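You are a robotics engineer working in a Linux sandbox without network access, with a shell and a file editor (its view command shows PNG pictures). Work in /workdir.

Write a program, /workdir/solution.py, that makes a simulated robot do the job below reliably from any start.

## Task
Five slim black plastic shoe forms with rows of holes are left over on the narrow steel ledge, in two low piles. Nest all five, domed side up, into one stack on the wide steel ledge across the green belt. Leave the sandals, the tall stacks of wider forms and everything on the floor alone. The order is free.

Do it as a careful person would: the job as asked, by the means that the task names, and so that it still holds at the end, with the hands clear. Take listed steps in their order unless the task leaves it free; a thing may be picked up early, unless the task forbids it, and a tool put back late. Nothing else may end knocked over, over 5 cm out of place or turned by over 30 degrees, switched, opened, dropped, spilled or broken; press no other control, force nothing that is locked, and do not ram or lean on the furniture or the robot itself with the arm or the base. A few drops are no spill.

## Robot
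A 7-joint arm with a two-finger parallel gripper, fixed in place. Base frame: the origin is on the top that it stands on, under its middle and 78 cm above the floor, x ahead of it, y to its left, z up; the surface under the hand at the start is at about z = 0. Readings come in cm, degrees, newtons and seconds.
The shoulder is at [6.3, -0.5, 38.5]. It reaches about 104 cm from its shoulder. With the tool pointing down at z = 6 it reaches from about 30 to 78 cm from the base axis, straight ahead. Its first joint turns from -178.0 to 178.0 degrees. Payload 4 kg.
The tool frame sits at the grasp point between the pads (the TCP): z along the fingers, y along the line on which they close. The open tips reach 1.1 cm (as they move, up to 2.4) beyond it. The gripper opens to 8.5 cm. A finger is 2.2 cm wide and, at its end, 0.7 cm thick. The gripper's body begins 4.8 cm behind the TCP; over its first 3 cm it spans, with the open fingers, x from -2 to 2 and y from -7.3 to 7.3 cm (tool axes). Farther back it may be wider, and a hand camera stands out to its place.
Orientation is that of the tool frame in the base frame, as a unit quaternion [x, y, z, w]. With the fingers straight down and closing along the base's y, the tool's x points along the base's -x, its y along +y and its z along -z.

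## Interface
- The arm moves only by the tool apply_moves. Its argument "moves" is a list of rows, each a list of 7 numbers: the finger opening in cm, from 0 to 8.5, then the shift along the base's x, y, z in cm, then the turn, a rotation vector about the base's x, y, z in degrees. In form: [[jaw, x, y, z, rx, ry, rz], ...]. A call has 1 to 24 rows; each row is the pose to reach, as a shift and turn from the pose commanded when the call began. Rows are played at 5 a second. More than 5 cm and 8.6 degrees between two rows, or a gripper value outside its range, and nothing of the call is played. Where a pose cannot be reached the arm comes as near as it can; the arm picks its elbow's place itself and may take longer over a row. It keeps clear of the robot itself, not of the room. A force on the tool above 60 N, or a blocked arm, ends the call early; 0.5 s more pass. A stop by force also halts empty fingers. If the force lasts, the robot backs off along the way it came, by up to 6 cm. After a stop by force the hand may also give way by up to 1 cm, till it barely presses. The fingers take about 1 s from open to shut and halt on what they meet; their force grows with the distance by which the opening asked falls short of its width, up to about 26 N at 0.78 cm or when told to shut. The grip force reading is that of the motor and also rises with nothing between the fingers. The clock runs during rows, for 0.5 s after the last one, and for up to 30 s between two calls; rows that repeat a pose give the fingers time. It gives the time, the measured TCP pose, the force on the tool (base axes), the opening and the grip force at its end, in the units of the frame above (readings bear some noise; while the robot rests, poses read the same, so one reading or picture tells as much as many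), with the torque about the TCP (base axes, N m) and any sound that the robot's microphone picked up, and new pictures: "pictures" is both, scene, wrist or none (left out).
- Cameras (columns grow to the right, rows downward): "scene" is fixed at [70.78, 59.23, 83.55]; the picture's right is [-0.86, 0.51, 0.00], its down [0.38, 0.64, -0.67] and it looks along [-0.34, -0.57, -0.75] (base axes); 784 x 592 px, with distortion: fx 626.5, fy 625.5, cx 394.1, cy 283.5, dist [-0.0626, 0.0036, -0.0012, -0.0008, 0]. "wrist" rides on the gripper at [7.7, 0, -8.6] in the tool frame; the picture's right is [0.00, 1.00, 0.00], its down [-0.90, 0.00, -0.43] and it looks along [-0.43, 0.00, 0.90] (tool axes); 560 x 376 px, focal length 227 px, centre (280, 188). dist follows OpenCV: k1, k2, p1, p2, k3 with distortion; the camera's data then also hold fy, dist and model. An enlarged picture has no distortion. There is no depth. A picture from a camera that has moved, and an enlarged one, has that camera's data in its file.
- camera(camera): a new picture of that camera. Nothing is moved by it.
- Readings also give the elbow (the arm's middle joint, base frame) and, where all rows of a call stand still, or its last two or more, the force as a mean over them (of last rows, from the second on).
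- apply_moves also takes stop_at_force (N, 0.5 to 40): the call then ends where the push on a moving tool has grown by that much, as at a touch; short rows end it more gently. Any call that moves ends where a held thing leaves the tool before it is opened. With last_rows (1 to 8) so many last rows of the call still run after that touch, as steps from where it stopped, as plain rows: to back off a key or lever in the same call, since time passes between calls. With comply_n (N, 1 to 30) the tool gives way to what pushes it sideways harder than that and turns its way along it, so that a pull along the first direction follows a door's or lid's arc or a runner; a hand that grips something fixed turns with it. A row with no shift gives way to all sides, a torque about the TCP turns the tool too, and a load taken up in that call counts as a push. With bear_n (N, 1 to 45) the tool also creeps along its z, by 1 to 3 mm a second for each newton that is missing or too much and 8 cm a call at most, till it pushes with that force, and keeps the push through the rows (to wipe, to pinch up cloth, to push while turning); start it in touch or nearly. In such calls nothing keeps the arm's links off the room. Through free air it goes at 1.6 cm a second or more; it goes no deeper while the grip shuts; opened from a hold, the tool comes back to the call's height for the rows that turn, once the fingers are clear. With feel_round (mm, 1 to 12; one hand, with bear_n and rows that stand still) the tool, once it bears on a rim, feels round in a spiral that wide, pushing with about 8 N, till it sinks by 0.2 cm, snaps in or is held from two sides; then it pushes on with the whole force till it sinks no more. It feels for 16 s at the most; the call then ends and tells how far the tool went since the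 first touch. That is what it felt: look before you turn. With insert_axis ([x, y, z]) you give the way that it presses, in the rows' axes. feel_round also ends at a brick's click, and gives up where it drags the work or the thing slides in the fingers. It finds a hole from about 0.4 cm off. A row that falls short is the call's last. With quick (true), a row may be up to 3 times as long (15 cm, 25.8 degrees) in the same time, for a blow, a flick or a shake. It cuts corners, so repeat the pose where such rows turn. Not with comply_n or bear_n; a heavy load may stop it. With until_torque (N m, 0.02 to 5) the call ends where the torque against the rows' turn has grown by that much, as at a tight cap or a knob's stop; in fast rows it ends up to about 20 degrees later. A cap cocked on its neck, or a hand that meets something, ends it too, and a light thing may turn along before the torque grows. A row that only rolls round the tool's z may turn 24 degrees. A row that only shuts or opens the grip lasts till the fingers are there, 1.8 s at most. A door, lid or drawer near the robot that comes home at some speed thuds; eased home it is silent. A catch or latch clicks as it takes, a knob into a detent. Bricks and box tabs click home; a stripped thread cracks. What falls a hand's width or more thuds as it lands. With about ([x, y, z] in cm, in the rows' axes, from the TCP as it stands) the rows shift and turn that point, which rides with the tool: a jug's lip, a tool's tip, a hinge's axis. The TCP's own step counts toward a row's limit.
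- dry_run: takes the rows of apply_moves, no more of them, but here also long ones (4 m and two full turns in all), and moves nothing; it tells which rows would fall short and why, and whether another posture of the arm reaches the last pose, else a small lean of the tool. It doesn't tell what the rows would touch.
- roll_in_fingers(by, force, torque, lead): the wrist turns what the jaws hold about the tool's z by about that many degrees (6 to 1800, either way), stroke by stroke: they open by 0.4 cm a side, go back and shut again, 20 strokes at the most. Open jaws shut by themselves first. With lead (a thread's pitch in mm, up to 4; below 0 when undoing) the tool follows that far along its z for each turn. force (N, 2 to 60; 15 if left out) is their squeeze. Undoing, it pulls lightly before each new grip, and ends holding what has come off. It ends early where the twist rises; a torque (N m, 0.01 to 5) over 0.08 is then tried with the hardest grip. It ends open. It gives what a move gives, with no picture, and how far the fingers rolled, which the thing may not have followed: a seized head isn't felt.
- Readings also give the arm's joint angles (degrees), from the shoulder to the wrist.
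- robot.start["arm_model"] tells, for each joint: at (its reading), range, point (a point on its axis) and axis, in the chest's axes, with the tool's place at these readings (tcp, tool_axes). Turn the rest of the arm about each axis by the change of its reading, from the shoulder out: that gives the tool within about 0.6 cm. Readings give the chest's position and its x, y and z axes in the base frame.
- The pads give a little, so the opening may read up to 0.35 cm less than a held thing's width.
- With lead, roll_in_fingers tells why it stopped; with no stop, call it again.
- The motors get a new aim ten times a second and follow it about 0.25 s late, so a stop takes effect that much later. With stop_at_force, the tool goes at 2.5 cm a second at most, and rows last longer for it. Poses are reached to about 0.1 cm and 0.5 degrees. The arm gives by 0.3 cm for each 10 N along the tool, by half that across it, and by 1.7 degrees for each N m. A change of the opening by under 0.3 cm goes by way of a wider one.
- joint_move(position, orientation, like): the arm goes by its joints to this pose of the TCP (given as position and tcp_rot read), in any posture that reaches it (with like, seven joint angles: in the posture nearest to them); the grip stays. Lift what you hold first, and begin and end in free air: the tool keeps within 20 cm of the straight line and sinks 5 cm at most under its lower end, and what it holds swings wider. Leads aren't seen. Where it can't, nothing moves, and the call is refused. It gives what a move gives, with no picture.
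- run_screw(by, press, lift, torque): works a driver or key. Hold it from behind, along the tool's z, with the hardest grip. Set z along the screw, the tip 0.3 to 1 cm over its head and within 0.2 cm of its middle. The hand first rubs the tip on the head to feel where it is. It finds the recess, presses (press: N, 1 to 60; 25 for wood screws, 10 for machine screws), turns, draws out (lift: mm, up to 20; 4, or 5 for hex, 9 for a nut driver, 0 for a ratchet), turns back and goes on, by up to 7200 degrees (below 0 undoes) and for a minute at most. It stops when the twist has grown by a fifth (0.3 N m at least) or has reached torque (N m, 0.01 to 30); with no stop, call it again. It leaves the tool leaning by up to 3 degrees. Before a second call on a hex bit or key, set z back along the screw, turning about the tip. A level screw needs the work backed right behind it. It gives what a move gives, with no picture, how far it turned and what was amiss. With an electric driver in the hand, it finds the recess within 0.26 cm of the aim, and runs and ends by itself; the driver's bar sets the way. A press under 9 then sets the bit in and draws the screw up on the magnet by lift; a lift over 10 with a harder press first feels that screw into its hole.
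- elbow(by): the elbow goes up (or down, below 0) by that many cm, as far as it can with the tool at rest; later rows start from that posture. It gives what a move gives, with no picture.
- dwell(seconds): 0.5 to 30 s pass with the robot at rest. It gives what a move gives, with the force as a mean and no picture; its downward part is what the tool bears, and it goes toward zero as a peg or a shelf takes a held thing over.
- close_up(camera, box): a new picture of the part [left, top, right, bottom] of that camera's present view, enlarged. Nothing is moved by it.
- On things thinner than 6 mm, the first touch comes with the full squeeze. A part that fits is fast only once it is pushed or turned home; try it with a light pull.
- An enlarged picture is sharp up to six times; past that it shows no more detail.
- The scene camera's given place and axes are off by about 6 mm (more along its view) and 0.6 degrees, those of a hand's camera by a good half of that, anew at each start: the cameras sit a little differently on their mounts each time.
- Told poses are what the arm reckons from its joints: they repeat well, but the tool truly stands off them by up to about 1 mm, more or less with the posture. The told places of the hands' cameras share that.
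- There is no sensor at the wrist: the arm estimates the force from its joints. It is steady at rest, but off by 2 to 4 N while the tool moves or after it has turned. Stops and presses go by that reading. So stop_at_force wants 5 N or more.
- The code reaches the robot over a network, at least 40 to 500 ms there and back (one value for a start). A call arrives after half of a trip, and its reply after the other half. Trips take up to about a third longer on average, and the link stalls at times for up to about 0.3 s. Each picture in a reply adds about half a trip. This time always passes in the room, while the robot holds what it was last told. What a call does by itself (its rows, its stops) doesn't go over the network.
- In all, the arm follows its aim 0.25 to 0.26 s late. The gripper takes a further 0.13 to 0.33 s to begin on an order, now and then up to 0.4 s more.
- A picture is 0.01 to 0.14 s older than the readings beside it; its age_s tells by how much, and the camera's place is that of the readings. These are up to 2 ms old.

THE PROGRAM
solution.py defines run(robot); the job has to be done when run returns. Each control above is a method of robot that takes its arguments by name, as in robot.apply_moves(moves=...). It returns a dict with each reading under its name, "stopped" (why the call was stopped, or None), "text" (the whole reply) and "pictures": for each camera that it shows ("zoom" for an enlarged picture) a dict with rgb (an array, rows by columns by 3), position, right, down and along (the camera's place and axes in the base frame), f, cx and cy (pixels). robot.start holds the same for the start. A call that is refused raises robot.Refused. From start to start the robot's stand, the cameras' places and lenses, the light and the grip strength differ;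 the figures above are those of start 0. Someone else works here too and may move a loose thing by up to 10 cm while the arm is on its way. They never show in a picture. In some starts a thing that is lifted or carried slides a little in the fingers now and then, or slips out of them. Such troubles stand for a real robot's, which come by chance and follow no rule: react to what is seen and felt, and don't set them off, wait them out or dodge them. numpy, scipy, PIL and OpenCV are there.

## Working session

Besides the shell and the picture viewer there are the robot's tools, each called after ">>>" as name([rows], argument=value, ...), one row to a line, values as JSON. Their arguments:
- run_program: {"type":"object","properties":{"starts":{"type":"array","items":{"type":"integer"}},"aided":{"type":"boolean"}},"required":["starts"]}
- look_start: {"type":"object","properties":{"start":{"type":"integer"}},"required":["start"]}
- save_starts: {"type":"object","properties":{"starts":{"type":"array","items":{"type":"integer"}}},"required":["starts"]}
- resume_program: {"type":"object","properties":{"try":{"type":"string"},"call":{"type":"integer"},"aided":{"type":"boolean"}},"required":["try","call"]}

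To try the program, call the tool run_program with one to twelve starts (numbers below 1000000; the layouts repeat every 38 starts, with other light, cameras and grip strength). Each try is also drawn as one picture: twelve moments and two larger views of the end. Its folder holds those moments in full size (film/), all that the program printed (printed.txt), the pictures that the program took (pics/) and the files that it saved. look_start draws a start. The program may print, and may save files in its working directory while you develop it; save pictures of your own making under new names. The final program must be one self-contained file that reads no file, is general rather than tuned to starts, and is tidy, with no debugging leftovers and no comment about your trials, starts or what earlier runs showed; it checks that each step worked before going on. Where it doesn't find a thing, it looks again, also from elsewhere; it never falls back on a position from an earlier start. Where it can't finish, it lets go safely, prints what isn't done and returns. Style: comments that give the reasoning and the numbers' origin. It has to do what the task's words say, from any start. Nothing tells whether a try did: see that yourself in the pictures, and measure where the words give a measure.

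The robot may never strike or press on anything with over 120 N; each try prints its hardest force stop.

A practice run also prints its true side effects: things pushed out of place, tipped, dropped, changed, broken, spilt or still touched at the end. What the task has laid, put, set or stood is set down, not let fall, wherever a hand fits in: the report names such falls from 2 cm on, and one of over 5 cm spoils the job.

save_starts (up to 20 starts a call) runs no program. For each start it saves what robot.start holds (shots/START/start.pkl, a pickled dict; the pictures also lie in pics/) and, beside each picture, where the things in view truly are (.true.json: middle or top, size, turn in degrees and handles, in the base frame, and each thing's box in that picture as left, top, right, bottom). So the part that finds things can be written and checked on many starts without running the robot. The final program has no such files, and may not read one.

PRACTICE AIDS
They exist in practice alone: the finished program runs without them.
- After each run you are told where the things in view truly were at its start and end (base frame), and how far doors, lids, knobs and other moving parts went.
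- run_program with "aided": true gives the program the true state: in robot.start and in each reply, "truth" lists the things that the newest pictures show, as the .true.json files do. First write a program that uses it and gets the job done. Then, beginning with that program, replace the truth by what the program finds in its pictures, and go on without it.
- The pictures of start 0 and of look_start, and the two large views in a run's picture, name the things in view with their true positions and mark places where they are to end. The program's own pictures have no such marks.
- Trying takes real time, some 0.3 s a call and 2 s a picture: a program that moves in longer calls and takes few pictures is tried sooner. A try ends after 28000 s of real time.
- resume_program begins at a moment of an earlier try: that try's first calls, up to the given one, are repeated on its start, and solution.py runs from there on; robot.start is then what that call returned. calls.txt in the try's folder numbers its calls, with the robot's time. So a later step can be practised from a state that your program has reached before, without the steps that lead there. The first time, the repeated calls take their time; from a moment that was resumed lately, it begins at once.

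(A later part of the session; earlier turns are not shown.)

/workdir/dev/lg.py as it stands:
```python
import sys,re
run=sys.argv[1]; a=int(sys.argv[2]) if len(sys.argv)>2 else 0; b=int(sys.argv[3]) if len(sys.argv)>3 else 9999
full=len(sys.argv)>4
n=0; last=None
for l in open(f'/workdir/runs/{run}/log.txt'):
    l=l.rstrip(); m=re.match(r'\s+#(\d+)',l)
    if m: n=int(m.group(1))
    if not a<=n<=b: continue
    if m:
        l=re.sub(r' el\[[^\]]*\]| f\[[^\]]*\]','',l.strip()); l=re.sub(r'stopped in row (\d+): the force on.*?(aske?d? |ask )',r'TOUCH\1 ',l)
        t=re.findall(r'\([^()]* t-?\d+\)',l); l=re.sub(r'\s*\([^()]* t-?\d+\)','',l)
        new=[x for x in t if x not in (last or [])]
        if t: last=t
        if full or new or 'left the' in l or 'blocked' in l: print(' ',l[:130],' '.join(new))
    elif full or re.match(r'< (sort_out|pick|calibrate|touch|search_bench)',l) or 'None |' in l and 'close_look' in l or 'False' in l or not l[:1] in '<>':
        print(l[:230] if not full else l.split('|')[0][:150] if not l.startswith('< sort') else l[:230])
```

```bash
cd /workdir; for s in 52 53; do echo == $s; python3 dev/lh.py 024_start$s | cut -c1-210; done
```

```text
== 52
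8 SO  [(63.5,-14.9 h-178 n2)] 
       true (77.6,1.8,3.6 y33) (77.6,1.9,2.9 y33) (77.6,1.9,2.3 y33) (63.6,-14.9,3.0 y92) (63.6,-14.9,2.3 y92)
12 SO  [(63.5,-14.9 h-178 n2) (77.5,1.9 h122 n3)] 
21 pick [(77.5,1.8 h122 n3)]
28 DROPPED
34 SO  [(63.5,-14.9 h-178 n2) (77.4,1.8 h122 n2) (91.3,8.5,3.4 h75 t166 n1)] 
       true (91.0,8.0,1.3 y166 t167) (77.4,1.7,3.0 y33 t2) (77.5,1.8,2.3 y33) (63.6,-14.9,3.0 y92) (63.6,-14.9,2.3 y92)
36 push [(91.3,8.5,3.4 h75 t166 n1)]
46 SO  [(63.5,-14.9 h-178 n2) (77.4,1.8 h122 n2) (88.8,15.4,3.4 h64 t167 n1)] 
       true (88.7,14.9,1.3 y154 t167) (77.4,1.7,3.0 y33 t2) (77.5,1.8,2.3 y33) (63.6,-14.9,3.0 y92) (63.6,-14.9,2.3 y92)
48 push [(88.8,15.4,3.4 h64 t167 n1)]
58 SO  [(63.5,-14.9 h-178 n2) (77.4,1.8 h122 n2) (81.7,14.1,3.3 h86 t167 n1)] 
       true (81.7,13.7,1.3 y177 t168) (77.4,1.7,3.0 y33 t2) (77.5,1.8,2.3 y33) (63.6,-14.9,3.0 y92) (63.6,-14.9,2.3 y92)
60 pinch [(81.7,14.1,3.3 h86 t167 n1)]
67 turn_over [(49.0,45.0 h135 n1)]
80 SO  [(63.5,-14.9 h-178 n2) (77.4,1.8 h122 n2) (48.0,45.0 h-45 n1)] 
       true (48.1,45.1,2.3 y-135) (77.4,1.7,3.0 y33 t2) (77.5,1.8,2.3 y33) (63.6,-14.9,3.0 y92) (63.6,-14.9,2.3 y92)
89 pick [(48.0,45.2 h-45 n1)]
115 pick [(77.4,1.7 h123 n2)]
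122 DROPPED
128 SO  [(63.5,-14.9 h-178 n2) (42.8,46.0 h-129 n1) (77.3,1.7 h122 n1) (86.4,7.0,3.4 h94 t167 n1)] 
       true (42.9,45.9,2.3 y141) (86.4,6.5,1.3 y-175 t167) (77.3,1.7,2.3 y33) (63.6,-14.9,3.0 y92) (63.6,-14.9,2.3 y92)
130 push [(86.4,7.0,3.4 h94 t167 n1)]
140 SO  [(63.5,-14.9 h-178 n2) (42.8,46.0 h-129 n1) (77.2,1.7 h122 n1) (85.8,7.3,3.4 h107 t167 n1)] 
       true (42.9,45.9,2.3 y141) (86.0,6.9,1.3 y-162 t167) (77.3,1.7,2.3 y33) (63.6,-14.9,3.0 y92) (63.6,-14.9,2.3 y92)
142 push [(85.8,7.3,3.4 h107 t167 n1)]
152 SO  [(63.5,-14.9 h-178 n2) (42.8,46.0 h-129 n1) (77.2,1.6 h122 n1) (85.8,7.3,3.4 h107 t167 n1)] 
154 push [(85.8,7.3,3.4 h107 t167 n1)]
166 push [(85.8,7.3,3.4 h107 t167 n1)]
176 SO  [(63.5,-14.9 h-178 n2) (42.8,46.0 h-129 n1) (77.2,1.6 h122 n1) (85.8,7.3,3.3 h107 t168 n1)] 
185 pick [(63.6,-14.9 h-179 n2)]
192 DROPPED
198 SO  [(42.8,46.0 h-129 n1) (77.2,1.6 h122 n1) (85.8,7.3,3.3 h107 t168 n1) (63.6,-15.1 h-179 n1) (63.0,-4.2,3.4 h-178 t168 n1)] 
       true (42.9,45.9,2.3 y141) (86.0,6.9,1.3 y-162 t167) (77.3,1.7,2.3 y33) (63.4,-4.2,1.3 y-88 t168) (63.7,-15.0,2.3 y91)
200 pinch [(63.0,-4.2,3.4 h-178 t168 n1)]
207 turn_over [(36.0,26.0 h135 n1)]
221 SO  [(42.8,46.0 h-129 n1) (77.2,1.6 h122 n1) (85.8,7.3,3.3 h107 t168 n1) (63.6,-15.1 h-179 n1) (35.3,26.7 h-48 n1)] 
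       true (42.9,45.9,2.3 y141) (86.0,6.9,1.3 y-162 t167) (77.3,1.7,2.3 y33) (35.3,26.8,2.3 y-138) (63.7,-15.0,2.3 y91)
230 pick [(35.3,26.9 h-48 n1)]
241 DROPPED
241 < lined_up False 
242 < nest False 
248 SO  [(77.2,1.6 h122 n1) (85.8,7.3,3.3 h107 t168 n1) (63.6,-15.1 h-179 n1) (38.7,40.5 h-128 n1) (43.2,46.3 h-130 n1)] 
       true (43.1,46.2,2.3 y141) (86.0,6.9,1.3 y-162 t167) (77.3,1.7,2.3 y33) (38.7,40.5,2.3 y142) (63.7,-15.0,2.3 y91)
257 pick [(38.7,40.5 h-128 n1)]
278 push [(85.8,7.3,3.3 h107 t168 n1)]
288 SO  [(63.6,-15.1 h-179 n1) (43.4,46.6 h-129 n2) (77.2,1.6 h122 n1) (85.8,7.3,3.4 h107 t167 n1)] 
       true (43.5,46.6,2.3 y141) (86.0,6.9,1.3 y-162 t167) (77.3,1.7,2.3 y33) (43.5,46.6,2.9 y141) (63.7,-15.0,2.3 y91)
290 push [(85.8,7.3,3.4 h107 t167 n1)]
300 SO  [(63.6,-15.1 h-179 n1) (43.4,46.6 h-129 n2) (77.2,1.7 h122 n1) (85.8,7.3,3.4 h107 t167 n1)] 
302 push [(85.8,7.3,3.4 h107 t167 n1)]
312 SO  [(63.6,-15.1 h-179 n1) (43.4,46.6 h-129 n2) (77.2,1.6 h122 n1) (85.8,7.3,3.4 h107 t167 n1)] 
314 push [(85.8,7.3,3.4 h107 t167 n1)]
324 SO  [(63.6,-15.1 h-179 n1) (43.4,46.6 h-129 n2) (77.2,1.7 h122 n1) (85.8,7.3,3.4 h107 t167 n1)] 
333 pick [(63.7,-15.0 h-179 n1)]
356 SO  [(77.2,1.7 h122 n1) (85.8,7.3,3.4 h107 t167 n1) (43.5,46.8 h-129 n3)] 
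       true (43.7,46.9,2.3 y141) (86.0,6.9,1.3 y-162 t167) (77.3,1.7,2.3 y33) (43.6,46.8,2.9 y141) (43.5,46.7,3.5 y141)
365 pinch [(77.3,1.7 h122 n1)]
378 SO  [(43.5,46.8 h-129 n3) (73.9,-1.1 h179 n1) (86.0,7.4,3.4 h107 t167 n1)] 
       true (43.7,46.9,2.3 y141) (86.0,6.9,1.3 y-162 t167) (74.0,-1.1,2.3 y89) (43.6,46.8,2.9 y141) (43.5,46.7,3.5 y141)
387 pick [(74.0,-1.1 h179 n1)]
410 push [(86.0,7.4,3.4 h107 t167 n1)]
420 SO  [(43.7,47.1 h-129 n4) (78.9,5.1,3.3 h95 t167 n1)] 
       true (43.7,47.1,2.3 y141) (79.1,4.6,1.3 y-174 t167) (43.7,47.0,4.1 y141) (43.7,47.0,2.9 y141) (43.7,47.0,3.5 y141)
422 pinch [(78.9,5.1,3.3 h95 t167 n1)]
430 turn_over [(36.0,27.0 h135 n1)]
444 SO  [(43.7,47.1 h-129 n4) (35.6,26.9 h-45 n1)] 
       true (43.7,47.1,2.3 y141) (35.6,27.0,2.3 y-135) (43.7,47.0,4.1 y141) (43.7,47.0,2.9 y141) (43.7,47.0,3.5 y141)
453 pick [(35.5,27.1 h-45 n1)]
== 53
8 SO  [] 
       true (74.1,-1.7,3.6 y33) (74.1,-1.7,2.9 y33) (74.0,-1.7,2.3 y33) (60.1,-18.5,3.0 y92) (60.0,-18.5,2.3 y92)
12 SO  [(74.0,-1.7 h123 n3)] 
16 SO  [(74.0,-1.7 h123 n3) (60.0,-18.4 h-178 n2)] 
25 pick [(74.1,-1.7 h123 n3)]
32 DROPPED
38 SO  [(60.0,-18.4 h-178 n2) (74.2,-1.6 h123 n2) (87.3,1.4,3.5 h90 t167 n1)] 
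       true (87.4,0.9,1.3 y-180 t167) (74.1,-1.6,2.9 y33) (74.2,-1.6,2.3 y33) (60.1,-18.5,3.0 y92) (60.0,-18.5,2.3 y92)
40 push [(87.3,1.4,3.5 h90 t167 n1)]
50 SO  [(60.0,-18.4 h-178 n2) (74.2,-1.7 h123 n2) (87.4,1.4,3.3 h90 t168 n1)] 
52 push [(87.4,1.4,3.3 h90 t168 n1)]
62 SO  [(60.0,-18.4 h-178 n2) (74.2,-1.7 h124 n2) (87.4,1.4,3.3 h90 t168 n1)] 
       true (87.4,0.9,1.3 y-179 t167) (74.1,-1.6,2.9 y33) (74.2,-1.6,2.3 y33) (60.1,-18.5,3.0 y92) (60.0,-18.5,2.3 y92)
64 push [(87.4,1.4,3.3 h90 t168 n1)]
74 SO  [(60.0,-18.4 h-178 n2) (74.1,-1.7 h123 n2) (87.4,1.3,3.2 h91 t169 n1)] 
76 push [(87.4,1.3,3.2 h91 t169 n1)]
86 SO  [(60.0,-18.4 h-178 n2) (74.2,-1.6 h123 n2) (87.4,1.5,3.6 h91 t168 n1)] 
95 pick [(74.2,-1.7 h124 n2)]
102 DROPPED
108 SO  [(60.0,-18.4 h-178 n2) (71.7,1.5 h127 n2) (74.2,-1.7 h124 n1)] 
       true (87.4,0.9,1.3 y-179 t167) (71.5,1.8,2.7 y38 t5) (74.3,-1.6,2.3 y34) (60.1,-18.5,3.0 y92) (60.0,-18.5,2.3 y92)
117 pick [(72.0,1.3 h129 n2)]
124 DROPPED
130 SO  [(60.0,-18.4 h-178 n2) (74.6,-1.5 h126 n1) (72.6,-4.9 h59 n1) (72.5,-5.3,2.1 h59 t26 n1)] 
       true (87.4,0.9,1.3 y-179 t167) (71.4,-7.2,4.2 y-37 t42) (74.7,-1.5,2.3 y35) (60.1,-18.5,3.0 y92) (60.0,-18.5,2.3 y92)
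132 pinch [(72.5,-5.3,2.1 h59 t26 n1)]
  ! #137 apply22 t495.2 p[65.26, -7.21, 9.57] w3.71 J7 -68 stopped in row 11: the held thing left the tool; the co
143 SO  [(60.1,-18.4 h-177 n2) (64.5,-1.2 h68 n1) (75.7,-1.5 h131 n1)] 
       true (87.4,0.9,1.3 y-179 t167) (64.4,-1.1,2.2 y-22 t3) (75.8,-1.5,2.3 y41) (60.1,-18.5,3.0 y92) (60.0,-18.5,2.3 y92)
143 account_for_all []
174 SO  [(60.1,-18.5 h-178 n2) (64.5,-1.2 h67 n1) (75.8,-1.6 h131 n1) (87.4,1.4,3.4 h91 t168 n1)] 
       true (87.4,0.9,1.3 y-179 t167) (64.4,-1.1,2.2 y-22 t3) (75.8,-1.5,2.3 y41) (60.2,-18.5,2.9 y92) (60.1,-18.5,2.3 y92)
184 pick [(64.6,-1.2 h67 n1)]
  ! #191 apply22 t654.1 p[47.27, 10.87, 10.63] w5.04 J7 21 stopped in row 9: the held thing left the tool; the com
197 SO  [(60.1,-18.5 h-178 n2) (75.8,-1.6 h131 n1) (87.4,1.4,3.4 h91 t168 n1) (46.3,12.9,2.1 h-173 t40 n1)] 
       true (87.4,0.9,1.3 y-179 t167) (46.2,11.4,3.9 y103 t40) (75.8,-1.5,2.3 y41) (60.2,-18.5,2.9 y92) (60.1,-18.5,2.3 y92)
199 pinch [(46.3,12.9,2.1 h-173 t40 n1)]
213 SO  [(60.1,-18.5 h-178 n2) (75.8,-1.6 h131 n1) (87.4,1.4,3.4 h91 t168 n1) (34.0,20.2 h-150 n1)] 
       true (87.4,0.9,1.3 y-179 t167) (34.0,20.3,2.3 y120) (75.8,-1.5,2.3 y41) (60.2,-18.5,2.9 y92) (60.1,-18.5,2.3 y92)
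222 pick [(34.0,20.2 h-150 n1)]
241 push [(87.4,1.4,3.4 h91 t168 n1)]
251 SO  [(60.1,-18.5 h-178 n2) (44.1,45.9 h-129 n1) (75.8,-1.5 h131 n1) (87.3,1.4,3.4 h91 t168 n1)] 
       true (87.4,0.9,1.3 y-179 t167) (44.1,46.0,2.3 y141) (75.8,-1.5,2.3 y41) (60.2,-18.5,2.9 y92) (60.1,-18.5,2.3 y92)
253 push [(87.3,1.4,3.4 h91 t168 n1)]
263 SO  [(60.1,-18.5 h-178 n2) (44.1,45.9 h-129 n1) (75.8,-1.5 h131 n1) (87.3,1.5,3.4 h92 t168 n1)] 
       true (87.4,1.0,1.3 y-179 t167) (44.1,46.0,2.3 y141) (75.8,-1.5,2.3 y41) (60.2,-18.5,2.9 y92) (60.1,-18.5,2.3 y92)
265 push [(87.3,1.5,3.4 h92 t168 n1)]
275 SO  [(60.1,-18.5 h-178 n2) (44.1,45.9 h-129 n1) (75.8,-1.5 h131 n1) (87.4,1.4,3.5 h91 t168 n1)] 
       true (87.4,1.0,1.3 y-178 t167) (44.1,46.0,2.3 y141) (75.8,-1.5,2.3 y41) (60.2,-18.5,2.9 y92) (60.1,-18.5,2.3 y92)
277 push [(87.4,1.4,3.5 h91 t168 n1)]
287 SO  [(60.1,-18.5 h-178 n2) (44.1,45.9 h-129 n1) (75.8,-1.5 h131 n1) (87.3,1.5,3.4 h92 t168 n1)] 
296 pick [(75.9,-1.5 h131 n1)]
304 < nest False 
311 SO  [(60.1,-18.5 h-178 n2) (87.3,1.5,3.4 h92 t168 n1) (34.6,33.7 h-126 n1) (44.0,45.8 h-128 n1)] 
       true (87.4,1.0,1.3 y-178 t167) (44.1,46.0,2.3 y141) (34.6,33.8,2.3 y144) (60.2,-18.5,2.9 y92) (60.1,-18.5,2.3 y92)
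320 pick [(34.6,33.7 h-126 n1)]
331 DROPPED
331 < lined_up False 
332 < nest False 
338 SO  [(60.1,-18.5 h-178 n2) (87.3,1.5,3.4 h92 t168 n1) (42.9,43.9,0.8 h-124 t6 n1) (44.1,45.7 h-127 n1)] 
       true (87.4,1.0,1.3 y-178 t167) (44.1,45.9,2.3 y141) (42.8,43.9,2.9 y146 t6) (60.2,-18.5,2.9 y92) (60.1,-18.5,2.3 y92)
340 pick [(42.9,43.9,0.8 h-124 t6 n1)]
359 push [(87.3,1.5,3.4 h92 t168 n1)]
369 SO  [(60.1,-18.5 h-178 n2) (44.3,46.0 h-128 n2) (80.0,1.4,3.5 h82 t167 n1)] 
       true (79.9,1.0,1.3 y172 t167) (44.3,46.1,2.3 y142) (44.3,46.1,2.9 y142) (60.2,-18.5,2.9 y92) (60.1,-18.5,2.3 y92)
371 pinch [(80.0,1.4,3.5 h82 t167 n1)]
379 turn_over [(35.0,27.0 h120 n1)]
393 SO  [(60.1,-18.5 h-178 n2) (44.3,46.0 h-128 n2) (34.6,27.5 h-60 n1)] 
       true (34.5,27.6,2.3 y-150) (44.3,46.1,2.3 y142) (44.3,46.1,2.9 y142) (60.2,-18.5,2.9 y92) (60.1,-18.5,2.3 y92)
402 pick [(34.6,27.5 h-60 n1)]
408 < nest False 
415 SO  [(60.1,-18.5 h-178 n2) (35.0,33.8 h-128 n1) (44.3,45.9 h-127 n2)] 
       true (34.9,33.9,2.3 y142) (44.3,46.1,2.3 y142) (44.3,46.1,2.9 y142) (60.2,-18.5,2.9 y92) (60.1,-18.5,2.3 y92)
426 pick [(31.9,26.9 h-131 n1)]
454 pick [(60.1,-18.5 h-178 n2)]
482 pick [(60.1,-18.5 h-178 n1)]
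  ! #490 apply14 t1433.6 p[47.88, 33.47, 4.04] w5.04 J7 12 stopped in row 8: the held thing left the tool; the com
496 SO  [(44.7,46.4 h-128 n4) (53.4,36.9 h-140 n1)] 
       true (44.7,46.6,3.5 y142) (44.7,46.6,2.3 y142) (44.7,46.6,2.9 y142) (44.7,46.5,4.1 y142) (53.5,37.0,2.3 y131 t3)
505 pick [(53.4,37.0 h-140 n1)]
```

```bash
cd /workdir; python3 dev/lg.py 024_start52 142 150 f | cut -c1-150; python3 dev/lg.py 024_start53 40 48 f | cut -c1-150; for s in 51 54; do echo == $s; python3 dev/lh.py 024_start$s | cut -c1-190; done
```

```text
  #142 apply11 t424.0 p[82.55, 7.05, 35.87] w8.46 J7 8 PIC (42.9,45.9,2.3 y141 t0) (86.0,6.9,1.3 y-162 t167) (77.3,1.7,2.3 y33 t0) (63.6,-14.9,3.0 y92
> push [P(85.8,7.3,3.4 h107 t167 n1.00 s1.00)]
  #143 apply8 t426.5 p[86.74, 1.25, 13.58] w8.46 J7 5 
  #144 apply3 t429.1 p[86.78, 1.22, 13.59] w0.00 J7 5 
  #145 apply19 t433.5 p[86.73, 1.22, 4.13] w0.00 J7 6 
  #146 apply11 t436.9 p[84.99, 8.19, 4.21] w0.00 J7 1 
  #147 apply2 t437.9 p[84.96, 8.22, 8.2] w0.00 J7 0 
  #148 apply2 t439.0 p[83.73, 8.02, 13.09] w0.00 J7 2 
  #149 apply3 t441.6 p[83.69, 8.06, 13.09] w8.50 J7 2 
> sort_out [[85.2, 9.7, 1.1]]
  #150 apply17 t445.5 p[82.31, -1.66, 21.96] w8.50 J7 -67 PIC 
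  #40 apply13 t185.1 p[84.06, 1.31, 35.87] w8.50 J7 -4 PIC (87.4,0.9,1.3 y-180 t167) (74.1,-1.6,2.9 y33 t0) (74.2,-1.6,2.3 y33 t0) (60.1,-18.5,3.0 y92
> push [P(87.3,1.4,3.5 h90 t167 n1.00 s0.98)]
  #41 apply8 t188.4 p[88.11, -5.08, 13.85] w8.50 J7 -3 
  #42 apply3 t191.6 p[88.15, -5.08, 13.74] w0.00 J7 -3 
  #43 apply19 t196.1 p[88.0, -5.1, 4.28] w0.00 J7 -3 
  #44 apply11 t199.6 p[86.34, 1.83, 4.38] w0.00 J7 -8 
  #45 apply1 t200.4 p[86.2, 1.78, 8.21] w0.00 J7 -8 
  #46 apply2 t201.5 p[84.92, 1.8, 13.13] w0.00 J7 -9 
  #47 apply3 t204.2 p[84.94, 1.81, 13.15] w8.50 J7 -9 
> sort_out [[86.5, 3.8, 1.2]]
  #48 apply17 t208.3 p[82.47, -7.37, 21.92] w8.50 J7 -72 PIC 
== 51
9 SO  [(42.6,40.6 h-57 n3)] 
       true (42.6,40.6,3.6 y-147) (42.6,40.6,2.9 y-147) (42.6,40.5,2.3 y-147) (56.6,57.4,3.0 y-88) (56.6,57.4,2.3 y-88)
13 SO  [(42.6,40.6 h-57 n3) (56.6,57.4 h2 n2)] 
23 pick [(42.5,40.6 h-56 n3)]
30 DROPPED
37 SO  [(56.6,57.4 h2 n2) (44.1,37.5,0.9 h-63 t8 n1) (42.5,40.7 h-56 n2)] 
       true (44.3,37.1,3.2 y-153 t9) (42.6,40.6,2.9 y-146) (42.6,40.6,2.3 y-146) (56.6,57.4,3.0 y-88) (56.6,57.4,2.3 y-88)
39 pick [(44.1,37.5,0.9 h-63 t8 n1)]
46 DROPPED
53 SO  [(56.6,57.4 h2 n2) (42.6,40.7 h-56 n2) (32.3,36.5,3.5 h6 t167 n1)] 
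       true (31.8,36.4,1.3 y96 t167) (42.6,40.6,2.9 y-146) (42.6,40.6,2.3 y-146) (56.6,57.4,3.0 y-88) (56.6,57.4,2.3 y-88)
56 pinch [(32.3,36.5,3.5 h6 t167 n1)]
64 turn_over [(31.0,24.0 h120 n1)]
78 SO  [(56.6,57.4 h2 n2) (42.6,40.7 h-56 n2) (30.4,25.4 h-57 n1)] 
       true (30.4,25.4,2.3 y-148) (42.6,40.6,2.9 y-146) (42.6,40.6,2.3 y-146) (56.6,57.4,3.0 y-88) (56.6,57.4,2.3 y-88)
88 pick [(30.3,25.5 h-57 n1)]
115 pick [(42.5,40.7 h-56 n2)]
122 DROPPED
129 SO  [(56.6,57.4 h2 n2) (65.1,-9.9 h171 n1) (42.6,40.8 h-57 n1) (36.5,31.6,3.5 h-25 t167 n1)] 
       true (65.0,-10.0,2.3 y80) (36.0,31.8,1.3 y65 t167) (42.6,40.8,2.3 y-147) (56.6,57.4,3.0 y-88) (56.6,57.4,2.3 y-88)
131 pinch [(36.5,31.6,3.5 h-25 t167 n1)]
138 turn_over [(31.0,24.0 h120 n1)]
152 SO  [(56.6,57.4 h2 n2) (65.1,-9.9 h171 n1) (42.6,40.8 h-57 n1) (30.2,24.7 h-59 n1)] 
       true (65.0,-10.0,2.3 y80) (30.2,24.6,2.3 y-150) (42.6,40.8,2.3 y-147) (56.6,57.4,3.0 y-88) (56.6,57.4,2.3 y-88)
162 pick [(30.1,24.7 h-59 n1)]
174 DROPPED
174 < lined_up False 
175 < nest False 
181 SO  [(56.6,57.4 h2 n2) (42.6,40.8 h-57 n1) (58.9,-6.9 h150 n1) (65.2,-9.9 h168 n1)] 
       true (65.2,-10.1,2.3 y78) (58.9,-7.1,2.4 y60) (42.6,40.8,2.3 y-147) (56.6,57.4,3.0 y-88) (56.6,57.4,2.3 y-88)
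190 pick [(59.1,-7.0 h151 n1)]
  ! #196 apply13 t553.2 p[58.06, -5.5, 7.02] w5.04 J7 -15 stopped in row 7: the held thing left the tool; the comm
202 SO  [(56.6,57.4 h2 n2) (42.6,40.8 h-57 n1) (58.7,-7.3 h156 n1) (65.5,-10.0 h169 n1)] 
       true (65.4,-10.2,2.3 y78) (58.6,-7.4,2.3 y65) (42.6,40.8,2.3 y-147) (56.6,57.4,3.0 y-88) (56.6,57.4,2.3 y-88)
211 pick [(58.9,-7.3 h156 n1)]
239 pick [(42.5,40.9 h-57 n1)]
246 < nest False 
253 SO  [(56.6,57.4 h2 n2) (50.8,-6.6 h169 n1) (65.8,-9.9 h167 n2)] 
       true (65.8,-10.1,2.3 y77) (65.8,-10.1,2.9 y77) (50.7,-6.6,2.2 y78 t3) (56.6,57.4,3.0 y-88) (56.6,57.4,2.3 y-88)
262 pick [(50.9,-6.7 h170 n1)]
268 < nest False 
275 SO  [(56.6,57.4 h2 n2) (51.4,-6.7 h175 n1) (65.8,-9.9 h167 n2)] 
       true (65.8,-10.1,2.3 y77) (65.8,-10.1,2.9 y77) (51.4,-6.7,2.2 y84 t2) (56.6,57.4,3.0 y-88) (56.6,57.4,2.3 y-88)
284 pick [(51.5,-6.7 h176 n1)]
313 pick [(56.4,57.5 h3 n2)]
342 pick [(56.4,57.8 h2 n1)]
  ! #350 apply11 t893.9 p[51.15, -2.04, 5.09] w4.82 J7 -1 stopped in row 11: the held thing left the tool; the com
356 SO  [(66.5,-9.8 h169 n4) (50.9,-1.5 h178 n1)] 
       true (66.5,-9.9,2.3 y79) (66.5,-9.9,2.9 y79) (66.5,-9.9,3.5 y79) (66.1,-9.9,4.1 y79) (50.8,-1.5,2.0 y88)
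365 pick [(51.0,-1.5 h178 n1)]
371 < nest False 
378 SO  [(50.9,-6.6 h166 n1) (66.5,-9.7 h169 n4)] 
       true (66.5,-9.9,2.3 y79) (66.5,-9.9,2.9 y79) (66.5,-9.9,3.5 y79) (66.1,-9.9,4.1 y79) (50.9,-6.6,2.3 y75 t3)
387 pick [(51.0,-6.6 h166 n1)]
== 54
9 SO  [(42.5,40.4 h-57 n3)] 
       true (42.6,40.6,3.6 y-147) (42.6,40.6,2.9 y-147) (42.6,40.5,2.3 y-147) (56.6,57.4,3.0 y-88) (56.6,57.4,2.3 y-88)
13 SO  [(42.5,40.4 h-57 n3) (56.5,57.2 h2 n2)] 
23 pick [(42.6,40.4 h-57 n3)]
30 DROPPED
37 SO  [(56.5,57.2 h2 n2) (43.4,39.0,1.1 h-57 t7 n1) (42.5,40.4 h-58 n2)] 
       true (43.7,38.9,3.4 y-147 t7) (42.6,40.5,2.9 y-147) (42.6,40.5,2.3 y-147) (56.6,57.4,3.0 y-88) (56.6,57.4,2.3 y-88)
39 pick [(43.4,39.0,1.1 h-57 t7 n1)]
46 DROPPED
53 SO  [(56.5,57.2 h2 n2) (42.5,40.3 h-57 n2) (42.0,39.0,1.8 h-63 t33 n1)] 
       true (41.0,38.5,3.9 y-155 t33) (42.5,40.5,2.9 y-148) (42.5,40.5,2.3 y-148) (56.6,57.4,3.0 y-88) (56.6,57.4,2.3 y-88)
55 pinch [(42.0,39.0,1.8 h-63 t33 n1)]
63 DROPPED
70 SO  [(56.5,57.2 h2 n2) (42.5,40.4 h-61 n2) (31.8,30.1,3.4 h-8 t167 n1)] 
       true (31.4,30.2,1.3 y82 t167) (42.8,40.3,2.9 y-150) (42.7,40.6,2.3 y-150) (56.6,57.4,3.0 y-88) (56.6,57.4,2.3 y-88)
72 pinch [(31.8,30.1,3.4 h-8 t167 n1)]
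79 turn_over [(31.0,24.0 h120 n1)]
93 SO  [(56.5,57.2 h2 n2) (42.5,40.4 h-61 n2) (30.4,24.9 h-60 n1)] 
       true (30.5,25.1,2.3 y-150) (42.8,40.3,2.9 y-150) (42.7,40.6,2.3 y-150) (56.6,57.4,3.0 y-88) (56.6,57.4,2.3 y-88)
103 pick [(30.4,24.9 h-61 n1)]
116 SO  [(56.5,57.2 h2 n2) (42.5,40.4 h-61 n2) (57.9,-21.2 h148 n1)] 
       true (58.0,-21.1,2.3 y58) (42.8,40.3,2.9 y-150) (42.7,40.6,2.3 y-150) (56.6,57.4,3.0 y-88) (56.6,57.4,2.3 y-88)
125 pick [(57.8,-21.2 h148 n1)]
152 pick [(62.1,-14.8 h168 n1)]
178 pick [(42.6,40.3 h-60 n2)]
  ! #183 apply14 t584.0 p[51.56, -8.13, 3.9] w5.04 J7 -14 stopped in row 14: the held thing left the tool; the com
189 SO  [(56.5,57.2 h2 n2) (42.6,40.3 h-60 n1) (65.0,-10.2 h170 n1)] 
       true (65.2,-10.1,2.3 y80) (45.8,-7.3,3.2 y81 t22) (42.6,40.5,2.3 y-150) (56.6,57.4,3.0 y-88) (56.6,57.4,2.3 y-88)
189 account_for_all []
221 SO  [(56.6,57.4 h2 n2) (42.5,40.3 h-60 n1) (65.0,-10.3 h170 n1)] 
       true (65.2,-10.3,2.3 y80) (45.8,-7.3,3.2 y81 t22) (42.5,40.5,2.3 y-150) (56.6,57.5,2.9 y-88) (56.6,57.5,2.3 y-88)
238 SO  [(56.6,57.4 h2 n2) (42.5,40.3 h-60 n1) (65.0,-10.3 h170 n1) (44.9,-7.2,1.0 h171 t21 n1)] 
240 pinch [(44.9,-7.2,1.0 h171 t21 n1)]
253 SO  [(56.6,57.4 h2 n2) (42.5,40.3 h-60 n1) (65.0,-10.3 h170 n1) (47.3,-3.0 h177 n1)] 
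       true (65.2,-10.3,2.3 y80) (47.5,-3.0,2.0 y87) (42.5,40.5,2.3 y-150) (56.6,57.5,2.9 y-88) (56.6,57.5,2.3 y-88)
262 pick [(47.4,-3.1 h177 n1)]
  ! #271 apply3 t894.7 p[62.44, -11.47, 6.49] w5.00 J7 4 stopped in row 3: the held thing left the tool; the comma
273 DROPPED
273 < lined_up False 
274 < nest False 
280 SO  [(56.6,57.4 h2 n2) (42.5,40.3 h-60 n1) (58.8,-9.0 h158 n1) (65.8,-11.3 h171 n1)] 
       true (66.0,-11.2,2.3 y80) (59.0,-8.9,2.3 y69) (42.5,40.5,2.3 y-150) (56.6,57.5,2.9 y-88) (56.6,57.5,2.3 y-88)
289 pick [(58.8,-9.0 h158 n1)]
317 pick [(42.5,40.3 h-60 n1)]
347 pick [(56.6,57.6 h2 n2)]
376 pick [(56.6,57.7 h2 n1)]
  ! #384 apply12 t1193.2 p[51.82, -4.85, 4.97] w5.04 J7 -3 stopped in row 12: the held thing left the tool; the co
390 SO  [(66.7,-12.0 h170 n4) (47.3,-4.4 h176 n1)] 
       true (66.9,-11.9,2.3 y80) (66.7,-11.9,2.9 y80) (66.6,-11.9,3.5 y80) (66.6,-11.9,4.1 y80) (47.5,-4.3,2.0 y86)
399 pick [(47.4,-4.4 h175 n1)]
```

```bash
cd /workdir; for s in 55 56; do echo == $s; python3 dev/lh.py 024_start$s | cut -c1-190; done
```

```text
== 55
9 SO  [(63.7,-14.9 h-177 n2)] 
       true (77.6,1.8,3.6 y33) (77.6,1.9,2.9 y33) (77.6,1.9,2.3 y33) (63.6,-14.9,3.0 y92) (63.6,-14.9,2.3 y92)
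13 SO  [(63.7,-14.9 h-177 n2) (77.6,1.9 h123 n3)] 
22 pick [(77.6,1.9 h123 n3)]
29 DROPPED
35 SO  [(63.7,-14.9 h-177 n2) (77.6,1.9 h123 n2) (85.2,7.8,3.4 h144 t167 n1)] 
       true (85.5,7.4,1.3 y-126 t167) (77.6,1.8,2.9 y33) (77.6,1.8,2.3 y33) (63.6,-14.9,3.0 y92) (63.6,-14.9,2.3 y92)
37 pinch [(85.2,7.8,3.4 h144 t167 n1)]
44 turn_over [(49.0,45.0 h135 n1)]
57 SO  [(63.7,-14.9 h-177 n2) (77.6,1.9 h123 n2) (48.1,45.1 h-45 n1)] 
       true (48.0,45.0,2.3 y-135) (77.6,1.8,2.9 y33) (77.6,1.8,2.3 y33) (63.6,-14.9,3.0 y92) (63.6,-14.9,2.3 y92)
66 pick [(48.2,45.1 h-45 n1)]
92 pick [(77.5,1.9 h123 n2)]
99 DROPPED
105 SO  [(63.7,-14.9 h-177 n2) (43.1,46.1 h-129 n1) (77.4,1.8 h123 n1) (77.0,2.5,0.5 h123 t3 n1)] 
       true (43.1,46.1,2.3 y141) (76.9,2.6,2.9 y33 t2) (77.4,1.8,2.3 y33) (63.6,-14.9,3.0 y92) (63.6,-14.9,2.3 y92)
107 pick [(77.0,2.5,0.5 h123 t3 n1)]
114 DROPPED
120 SO  [(63.7,-14.9 h-177 n2) (43.1,46.1 h-129 n1) (77.3,1.7 h122 n1) (88.5,9.8,3.4 h108 t167 n1)] 
       true (43.1,46.1,2.3 y141) (88.7,9.2,1.3 y-162 t167) (77.3,1.7,2.3 y32) (63.6,-14.9,3.0 y92) (63.6,-14.9,2.3 y92)
122 push [(88.5,9.8,3.4 h108 t167 n1)]
132 SO  [(63.7,-14.9 h-177 n2) (43.1,46.1 h-129 n1) (77.4,1.7 h122 n1) (88.4,9.7,3.4 h119 t167 n1)] 
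       true (43.1,46.1,2.3 y141) (88.6,9.2,1.3 y-151 t167) (77.3,1.7,2.3 y32) (63.6,-14.9,3.0 y92) (63.6,-14.9,2.3 y92)
134 push [(88.4,9.7,3.4 h119 t167 n1)]
144 SO  [(63.7,-14.9 h-177 n2) (43.1,46.1 h-129 n1) (77.4,1.7 h122 n1) (88.4,9.7,3.3 h120 t168 n1)] 
       true (43.1,46.1,2.3 y141) (88.6,9.2,1.3 y-150 t167) (77.3,1.7,2.3 y32) (63.6,-14.9,3.0 y92) (63.6,-14.9,2.3 y92)
146 push [(88.4,9.7,3.3 h120 t168 n1)]
156 SO  [(63.7,-14.9 h-177 n2) (43.1,46.1 h-129 n1) (77.4,1.7 h122 n1) (88.3,9.7,3.4 h121 t167 n1)] 
       true (43.1,46.1,2.3 y141) (88.6,9.2,1.3 y-149 t167) (77.3,1.7,2.3 y32) (63.6,-14.9,3.0 y92) (63.6,-14.9,2.3 y92)
158 push [(88.3,9.7,3.4 h121 t167 n1)]
168 SO  [(63.7,-14.9 h-177 n2) (43.1,46.1 h-129 n1) (77.4,1.7 h122 n1) (88.4,9.7,3.3 h121 t168 n1)] 
177 pick [(77.3,1.8 h122 n1)]
190 DROPPED
190 < lined_up False 
191 < nest False 
197 SO  [(63.7,-14.9 h-177 n2) (88.4,9.7,3.3 h121 t168 n1) (43.2,46.1 h-129 n1) (41.0,42.5,0.5 h-122 t5 n1)] 
       true (43.2,46.1,2.3 y141) (88.6,9.2,1.3 y-149 t167) (40.8,42.3,2.8 y147 t5) (63.6,-14.9,3.0 y92) (63.6,-14.9,2.3 y92)
199 pick [(41.0,42.5,0.5 h-122 t5 n1)]
218 push [(88.4,9.7,3.3 h121 t168 n1)]
228 SO  [(63.7,-14.9 h-177 n2) (43.3,46.3 h-130 n2) (82.7,4.6,3.3 h123 t168 n1)] 
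       true (43.3,46.3,2.3 y140) (82.9,4.1,1.3 y-147 t167) (43.2,46.3,2.9 y140) (63.6,-14.9,3.0 y92) (63.6,-14.9,2.3 y92)
230 pinch [(82.7,4.6,3.3 h123 t168 n1)]
238 turn_over [(36.0,26.0 h135 n1)]
252 SO  [(63.7,-14.9 h-177 n2) (43.3,46.3 h-130 n2) (35.0,26.1 h-44 n1)] 
       true (43.3,46.3,2.3 y140) (34.9,26.0,2.3 y-135) (43.2,46.3,2.9 y140) (63.6,-14.9,3.0 y92) (63.6,-14.9,2.3 y92)
261 pick [(35.1,26.1 h-45 n1)]
289 pick [(63.6,-14.9 h-178 n2)]
317 pick [(63.6,-14.9 h-178 n1)]
== 56
9 SO  [] 
       true (74.1,-1.7,3.6 y33) (74.1,-1.7,2.9 y33) (74.0,-1.6,2.3 y33) (60.1,-18.5,3.0 y92) (60.0,-18.5,2.3 y92)
13 SO  [(74.1,-1.7 h123 n3)] 
17 SO  [(74.1,-1.7 h123 n3) (60.1,-18.5 h-178 n2)] 
26 pick [(74.2,-1.6 h123 n3)]
33 DROPPED
39 SO  [(60.1,-18.5 h-178 n2) (74.3,-1.8 h124 n2) (83.9,2.8,3.3 h94 t167 n1)] 
       true (83.8,2.3,1.3 y-175 t167) (74.2,-1.8,2.9 y34) (74.2,-1.8,2.3 y34) (60.1,-18.5,3.0 y92) (60.0,-18.5,2.3 y92)
41 pinch [(83.9,2.8,3.3 h94 t167 n1)]
49 turn_over [(50.0,44.0 h135 n1)]
62 SO  [(60.1,-18.5 h-178 n2) (74.3,-1.8 h124 n2) (49.1,43.7 h-46 n1)] 
       true (49.0,43.7,2.3 y-136) (74.2,-1.8,2.9 y34) (74.2,-1.8,2.3 y34) (60.1,-18.5,3.0 y92) (60.0,-18.5,2.3 y92)
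71 pick [(49.1,43.8 h-46 n1)]
97 pick [(74.3,-1.8 h124 n2)]
104 DROPPED
110 SO  [(60.1,-18.5 h-178 n2) (43.1,46.1 h-129 n1) (74.2,-1.8 h123 n1) (78.1,-5.1,2.0 h177 t34 n1)] 
       true (43.0,46.0,2.3 y141) (79.3,-5.2,4.0 y86 t34) (74.1,-1.7,2.3 y33) (60.1,-18.5,3.0 y92) (60.0,-18.5,2.3 y92)
112 pinch [(78.1,-5.1,2.0 h177 t34 n1)]
125 SO  [(60.1,-18.5 h-178 n2) (43.1,46.1 h-129 n1) (74.2,-1.8 h123 n1) (83.6,6.9 h-175 n1)] 
       true (43.0,46.0,2.3 y141) (83.6,6.9,2.3 y95) (74.1,-1.8,2.3 y33) (60.1,-18.5,3.0 y92) (60.0,-18.5,2.3 y92)
134 pick [(83.8,7.0 h-175 n1)]
146 DROPPED
146 < lined_up False 
147 < nest False 
153 SO  [(60.1,-18.5 h-178 n2) (43.1,46.1 h-129 n1) (74.2,-1.8 h123 n1)] 
       true (43.3,45.9,2.3 y140) (42.6,45.0,2.9 y140 t3) (74.1,-1.8,2.3 y33) (60.1,-18.5,3.0 y92) (60.0,-18.5,2.3 y92)
153 account_for_all []
186 pick [(74.4,-1.8 h123 n1)]
204 SO  [(60.1,-18.4 h-178 n2) (43.5,46.0 h-129 n1) (43.6,46.1,2.3 h-130 t7 n1)] 
       true (43.4,46.0,2.3 y140) (42.7,45.2,2.9 y140 t3) (43.7,46.3,4.6 y141 t7) (60.1,-18.4,2.9 y92) (60.1,-18.4,2.3 y92)
206 pick [(43.6,46.1,2.3 h-130 t7 n1)]
211 < lined_up False 
212 < nest False 
219 SO  [(60.1,-18.4 h-178 n2) (43.5,46.0 h-129 n1) (33.9,33.8 h-129 n1)] 
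       true (43.4,46.0,2.3 y140) (42.7,45.2,2.9 y140 t3) (33.8,33.8,2.3 y141) (60.1,-18.4,2.9 y92) (60.1,-18.4,2.3 y92)
219 account_for_all []
251 pick [(33.8,33.9 h-129 n1)]
267 SO  [(60.1,-18.4 h-178 n2) (43.0,45.4 h-130 n2) (43.7,46.2,2.3 h-130 t7 n1)] 
       true (43.4,46.0,2.3 y140) (42.8,45.3,2.9 y140 t3) (43.8,46.5,4.6 y140 t7) (60.1,-18.4,2.9 y92) (60.1,-18.4,2.3 y92)
269 pick [(43.7,46.2,2.3 h-130 t7 n1)]
289 SO  [(60.1,-18.4 h-178 n2) (43.8,46.3 h-130 n1) (43.0,45.3,1.0 h-130 t3 n1)] 
       true (43.7,46.3,2.3 y140) (43.2,45.6,2.9 y140 t2) (42.9,45.2,3.4 y140 t2) (60.1,-18.4,2.9 y92) (60.1,-18.4,2.3 y92)
291 pick [(43.0,45.3,1.0 h-130 t3 n1)]
296 < lined_up False 
297 < nest False 
304 SO  [(60.1,-18.4 h-178 n2) (33.8,34.7 h-125 n1) (43.8,46.2 h-130 n1) (43.3,45.6,0.5 h-130 t3 n1)] 
       true (43.7,46.2,2.3 y140) (43.2,45.6,2.9 y140 t2) (33.7,34.7,2.3 y145) (60.1,-18.4,2.9 y92) (60.1,-18.4,2.3 y92)
306 pick [(43.3,45.6,0.5 h-130 t3 n1)]
330 pick [(33.7,34.7 h-125 n1)]
358 pick [(59.1,48.0 h-138 n1)]
386 pick [(60.1,-18.4 h-177 n2)]
393 DROPPED
399 SO  [(44.1,46.6 h-130 n3) (60.1,-18.5 h-178 n1)] 
       true (44.0,46.6,2.3 y139) (44.0,46.6,3.5 y139) (44.0,46.6,2.9 y139) (66.3,-13.6,4.0 y170 t34) (60.1,-18.5,2.3 y92)
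399 account_for_all []
427 SO  [(44.1,46.6 h-130 n3) (60.2,-18.4 h-178 n1)] 
       true (44.0,46.6,2.3 y139) (44.0,46.5,3.5 y139) (44.0,46.6,2.9 y139) (66.3,-13.6,4.0 y170 t34) (60.2,-18.5,2.3 y92)
431 SO  [(44.1,46.6 h-130 n3) (60.2,-18.5 h-178 n1) (66.1,-14.9,1.8 h-101 t33 n1)] 
433 pinch [(66.1,-14.9,1.8 h-101 t33 n1)]
446 SO  [(44.1,46.6 h-130 n3) (60.2,-18.5 h-178 n1) (69.0,-6.9 h174 n1)] 
       true (44.0,46.6,2.3 y139) (44.0,46.5,3.5 y139) (44.0,46.6,2.9 y139) (69.0,-6.8,2.3 y84) (60.2,-18.5,2.3 y92)
455 pick [(69.0,-6.8 h174 n1)]
485 pick [(60.3,-18.4 h-178 n1)]
```

```bash
cd /workdir; python3 dev/lg.py 024_start56 148 178 f | grep -v "^  #" | cut -c1-200; python3 dev/lg.py 024_start54 103 117 f | cut -c1-170
```

```text
< let_go None 
> sort_out [[33.7, 34.4, 9.3]]
< sort_out None | [P(60.1,-18.5,0.0 h-178 t0 n2.00 s0.99) P(43.1,46.1,0.0 h-129 t0 n1.00 s1.00) P(74.2,-1.8,0.0 h123 t0 n1.00 s1.00)]
< deliver None 
< move_one None 
> account_for_all []
> count_by_touch [P(60.1,-18.5,0.0 h-178 t0 n2.00 s0.99)]
> close_look [P(60.1,-18.5,0.0 h-178 t0 n2.00 s0.99) arr]
< close_look P(60.1,-18.4,0.0 h-178 t0 n2.00 s1.00) 
> touch [P(60.1,-18.4,0.0 h-178 t0 n2.00 s1.00)]
< touch P(60.1,-18.4,0.0 h-178 t0 n2.09 s0.00) 
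> close_look [P(60.1,-18.4,0.0 h-178 t0 n2.00 s0.00) arr]
< close_look P(60.1,-18.4,0.0 h-178 t0 n2.00 s1.00) 
< count_by_touch P(60.1,-18.4,0.0 h-178 t0 n2.00 s1.00) 
> count_by_touch [P(43.1,46.1,0.0 h-129 t0 n1.00 s1.00)]
> close_look [P(43.1,46.1,0.0 h-129 t0 n1.00 s1.00) arr]
< close_look P(43.4,45.8,0.0 h-129 t0 n2.71 s0.90) 
> touch [P(43.4,45.8,0.0 h-129 t0 n2.71 s0.90)]
< touch P(43.4,45.8,0.0 h-129 t0 n2.51 s0.00) 
> close_look [P(43.4,45.8,0.0 h-129 t0 n3.00 s0.00) arr]
< close_look P(43.4,45.8,0.0 h-129 t0 n3.00 s0.89) 
< count_by_touch P(43.4,45.8,0.0 h-129 t0 n3.00 s0.89) 
> count_by_touch [P(74.2,-1.8,0.0 h123 t0 n1.00 s1.00)]
> close_look [P(74.2,-1.8,0.0 h123 t0 n1.00 s1.00) arr]
< close_look P(74.2,-1.8,0.0 h123 t0 n1.00 s1.00) 
> touch [P(74.2,-1.8,0.0 h123 t0 n1.00 s1.00)]
< touch P(74.2,-1.8,0.0 h123 t0 n1.22 s0.00) 
> close_look [P(74.2,-1.8,0.0 h123 t0 n1.00 s0.00) arr]
< close_look P(74.2,-1.8,0.0 h123 t0 n1.00 s0.97) 
< count_by_touch P(74.2,-1.8,0.0 h123 t0 n1.00 s0.97) 
< account_for_all None 
> move_one [P(74.2,-1.8,0.0 h123 t0 n1.00 s0.97) P(33.5,33.9,0.0 h-129 t0 n1.00 s0.00) P(43.4,45.8,0.0 h-129 t0 n3.00 s0.89)]
  #103 apply2 t388.7 p[30.37, 24.87, 10.77] w8.52 J7 31 PIC (30.5,25.1,2.3 y-150 t0) (42.8,40.3,2.9 y-150 t0) (42.7,40.6,2.3 y-150 t0) (56.6,57.4,3.0 y-88 t0) (56.6,57.4,
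< close_look P(30.4,24.9,0.0 h-61 t0 n1.00 s0.99) 
< count_by_touch P(30.4,24.9,0.0 h-61 t0 n1.00 s0.99) 
> pick [P(30.4,24.9,0.0 h-61 t0 n1.00 s0.99)]
  #104 apply1 t390.1 p[29.59, 26.44, 10.91] w8.52 J7 30 
  #105 apply19 t394.7 p[29.55, 26.45, 1.4] w8.52 J7 20 
  #106 apply10 t396.9 p[29.55, 26.37, 1.05] w8.52 J7 20 stopped in row 6: the force on the tool changed by as much as was aske 
  #107 apply1 t398.0 p[29.58, 26.47, 1.39] w8.52 J7 20 
  #108 apply3 t399.9 p[29.54, 26.45, 1.52] w7.36 J7 20 
< pick P(-1.8,0.0,1.5 h-180 t180 n1.00 s0.00) 
> deliver [P(-1.8,0.0,1.5 h-180 t180 n1.00 s0.00) P(61.0,-23.0,0.0 h157 t0 n1.00 s0.00) None]
> carry [P(-1.8,0.0,1.5 h-180 t180 n1.00 s0.00) P(61.0,-23.0,0.0 h157 t0 n1.00 s0.00)]
  #109 apply22 t405.2 p[42.23, 7.99, 3.85] w7.36 J7 -8 
  #110 apply20 t410.3 p[62.71, -23.77, 4.09] w5.16 J7 -4 
< carry False 
> let_go []
  #111 apply3 t412.4 p[62.74, -23.7, 4.07] w6.72 J7 -4 
  #112 apply2 t413.8 p[62.76, -23.65, 9.09] w6.72 J7 -4 
  #113 apply3 t415.7 p[62.76, -23.64, 9.05] w8.52 J7 -4 
< let_go None 
> sort_out [[62.8, -23.6, 9.0]]
  #114 apply20 t420.7 p[58.49, -33.8, 22.09] w8.52 J7 -66 PIC (58.0,-21.1,2.3 y58 t0)
  #115 apply17 t425.1 p[63.2, -23.8, 23.08] w8.52 J7 -5 PIC 
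  #116 apply17 t429.7 p[66.98, -13.51, 22.01] w8.52 J7 61 PIC 
< sort_out None | [P(56.5,57.2,0.0 h2 t0 n2.00 s0.99) P(42.5,40.4,0.0 h-61 t0 n2.00 s0.00) P(57.9,-21.2,0.0 h148 t0 n1.00 s1.00)]
< deliver None 
< move_one None 
> move_one [P(57.9,-21.2,0.0 h148 t0 n1.00 s1.00) P(64.0,-15.0,0.0 h165 t0 n1.00 s0.00) None]
  #117 apply17 t434.7 p[54.89, -19.94, 35.95] w8.52 J7 -4 PIC 
```

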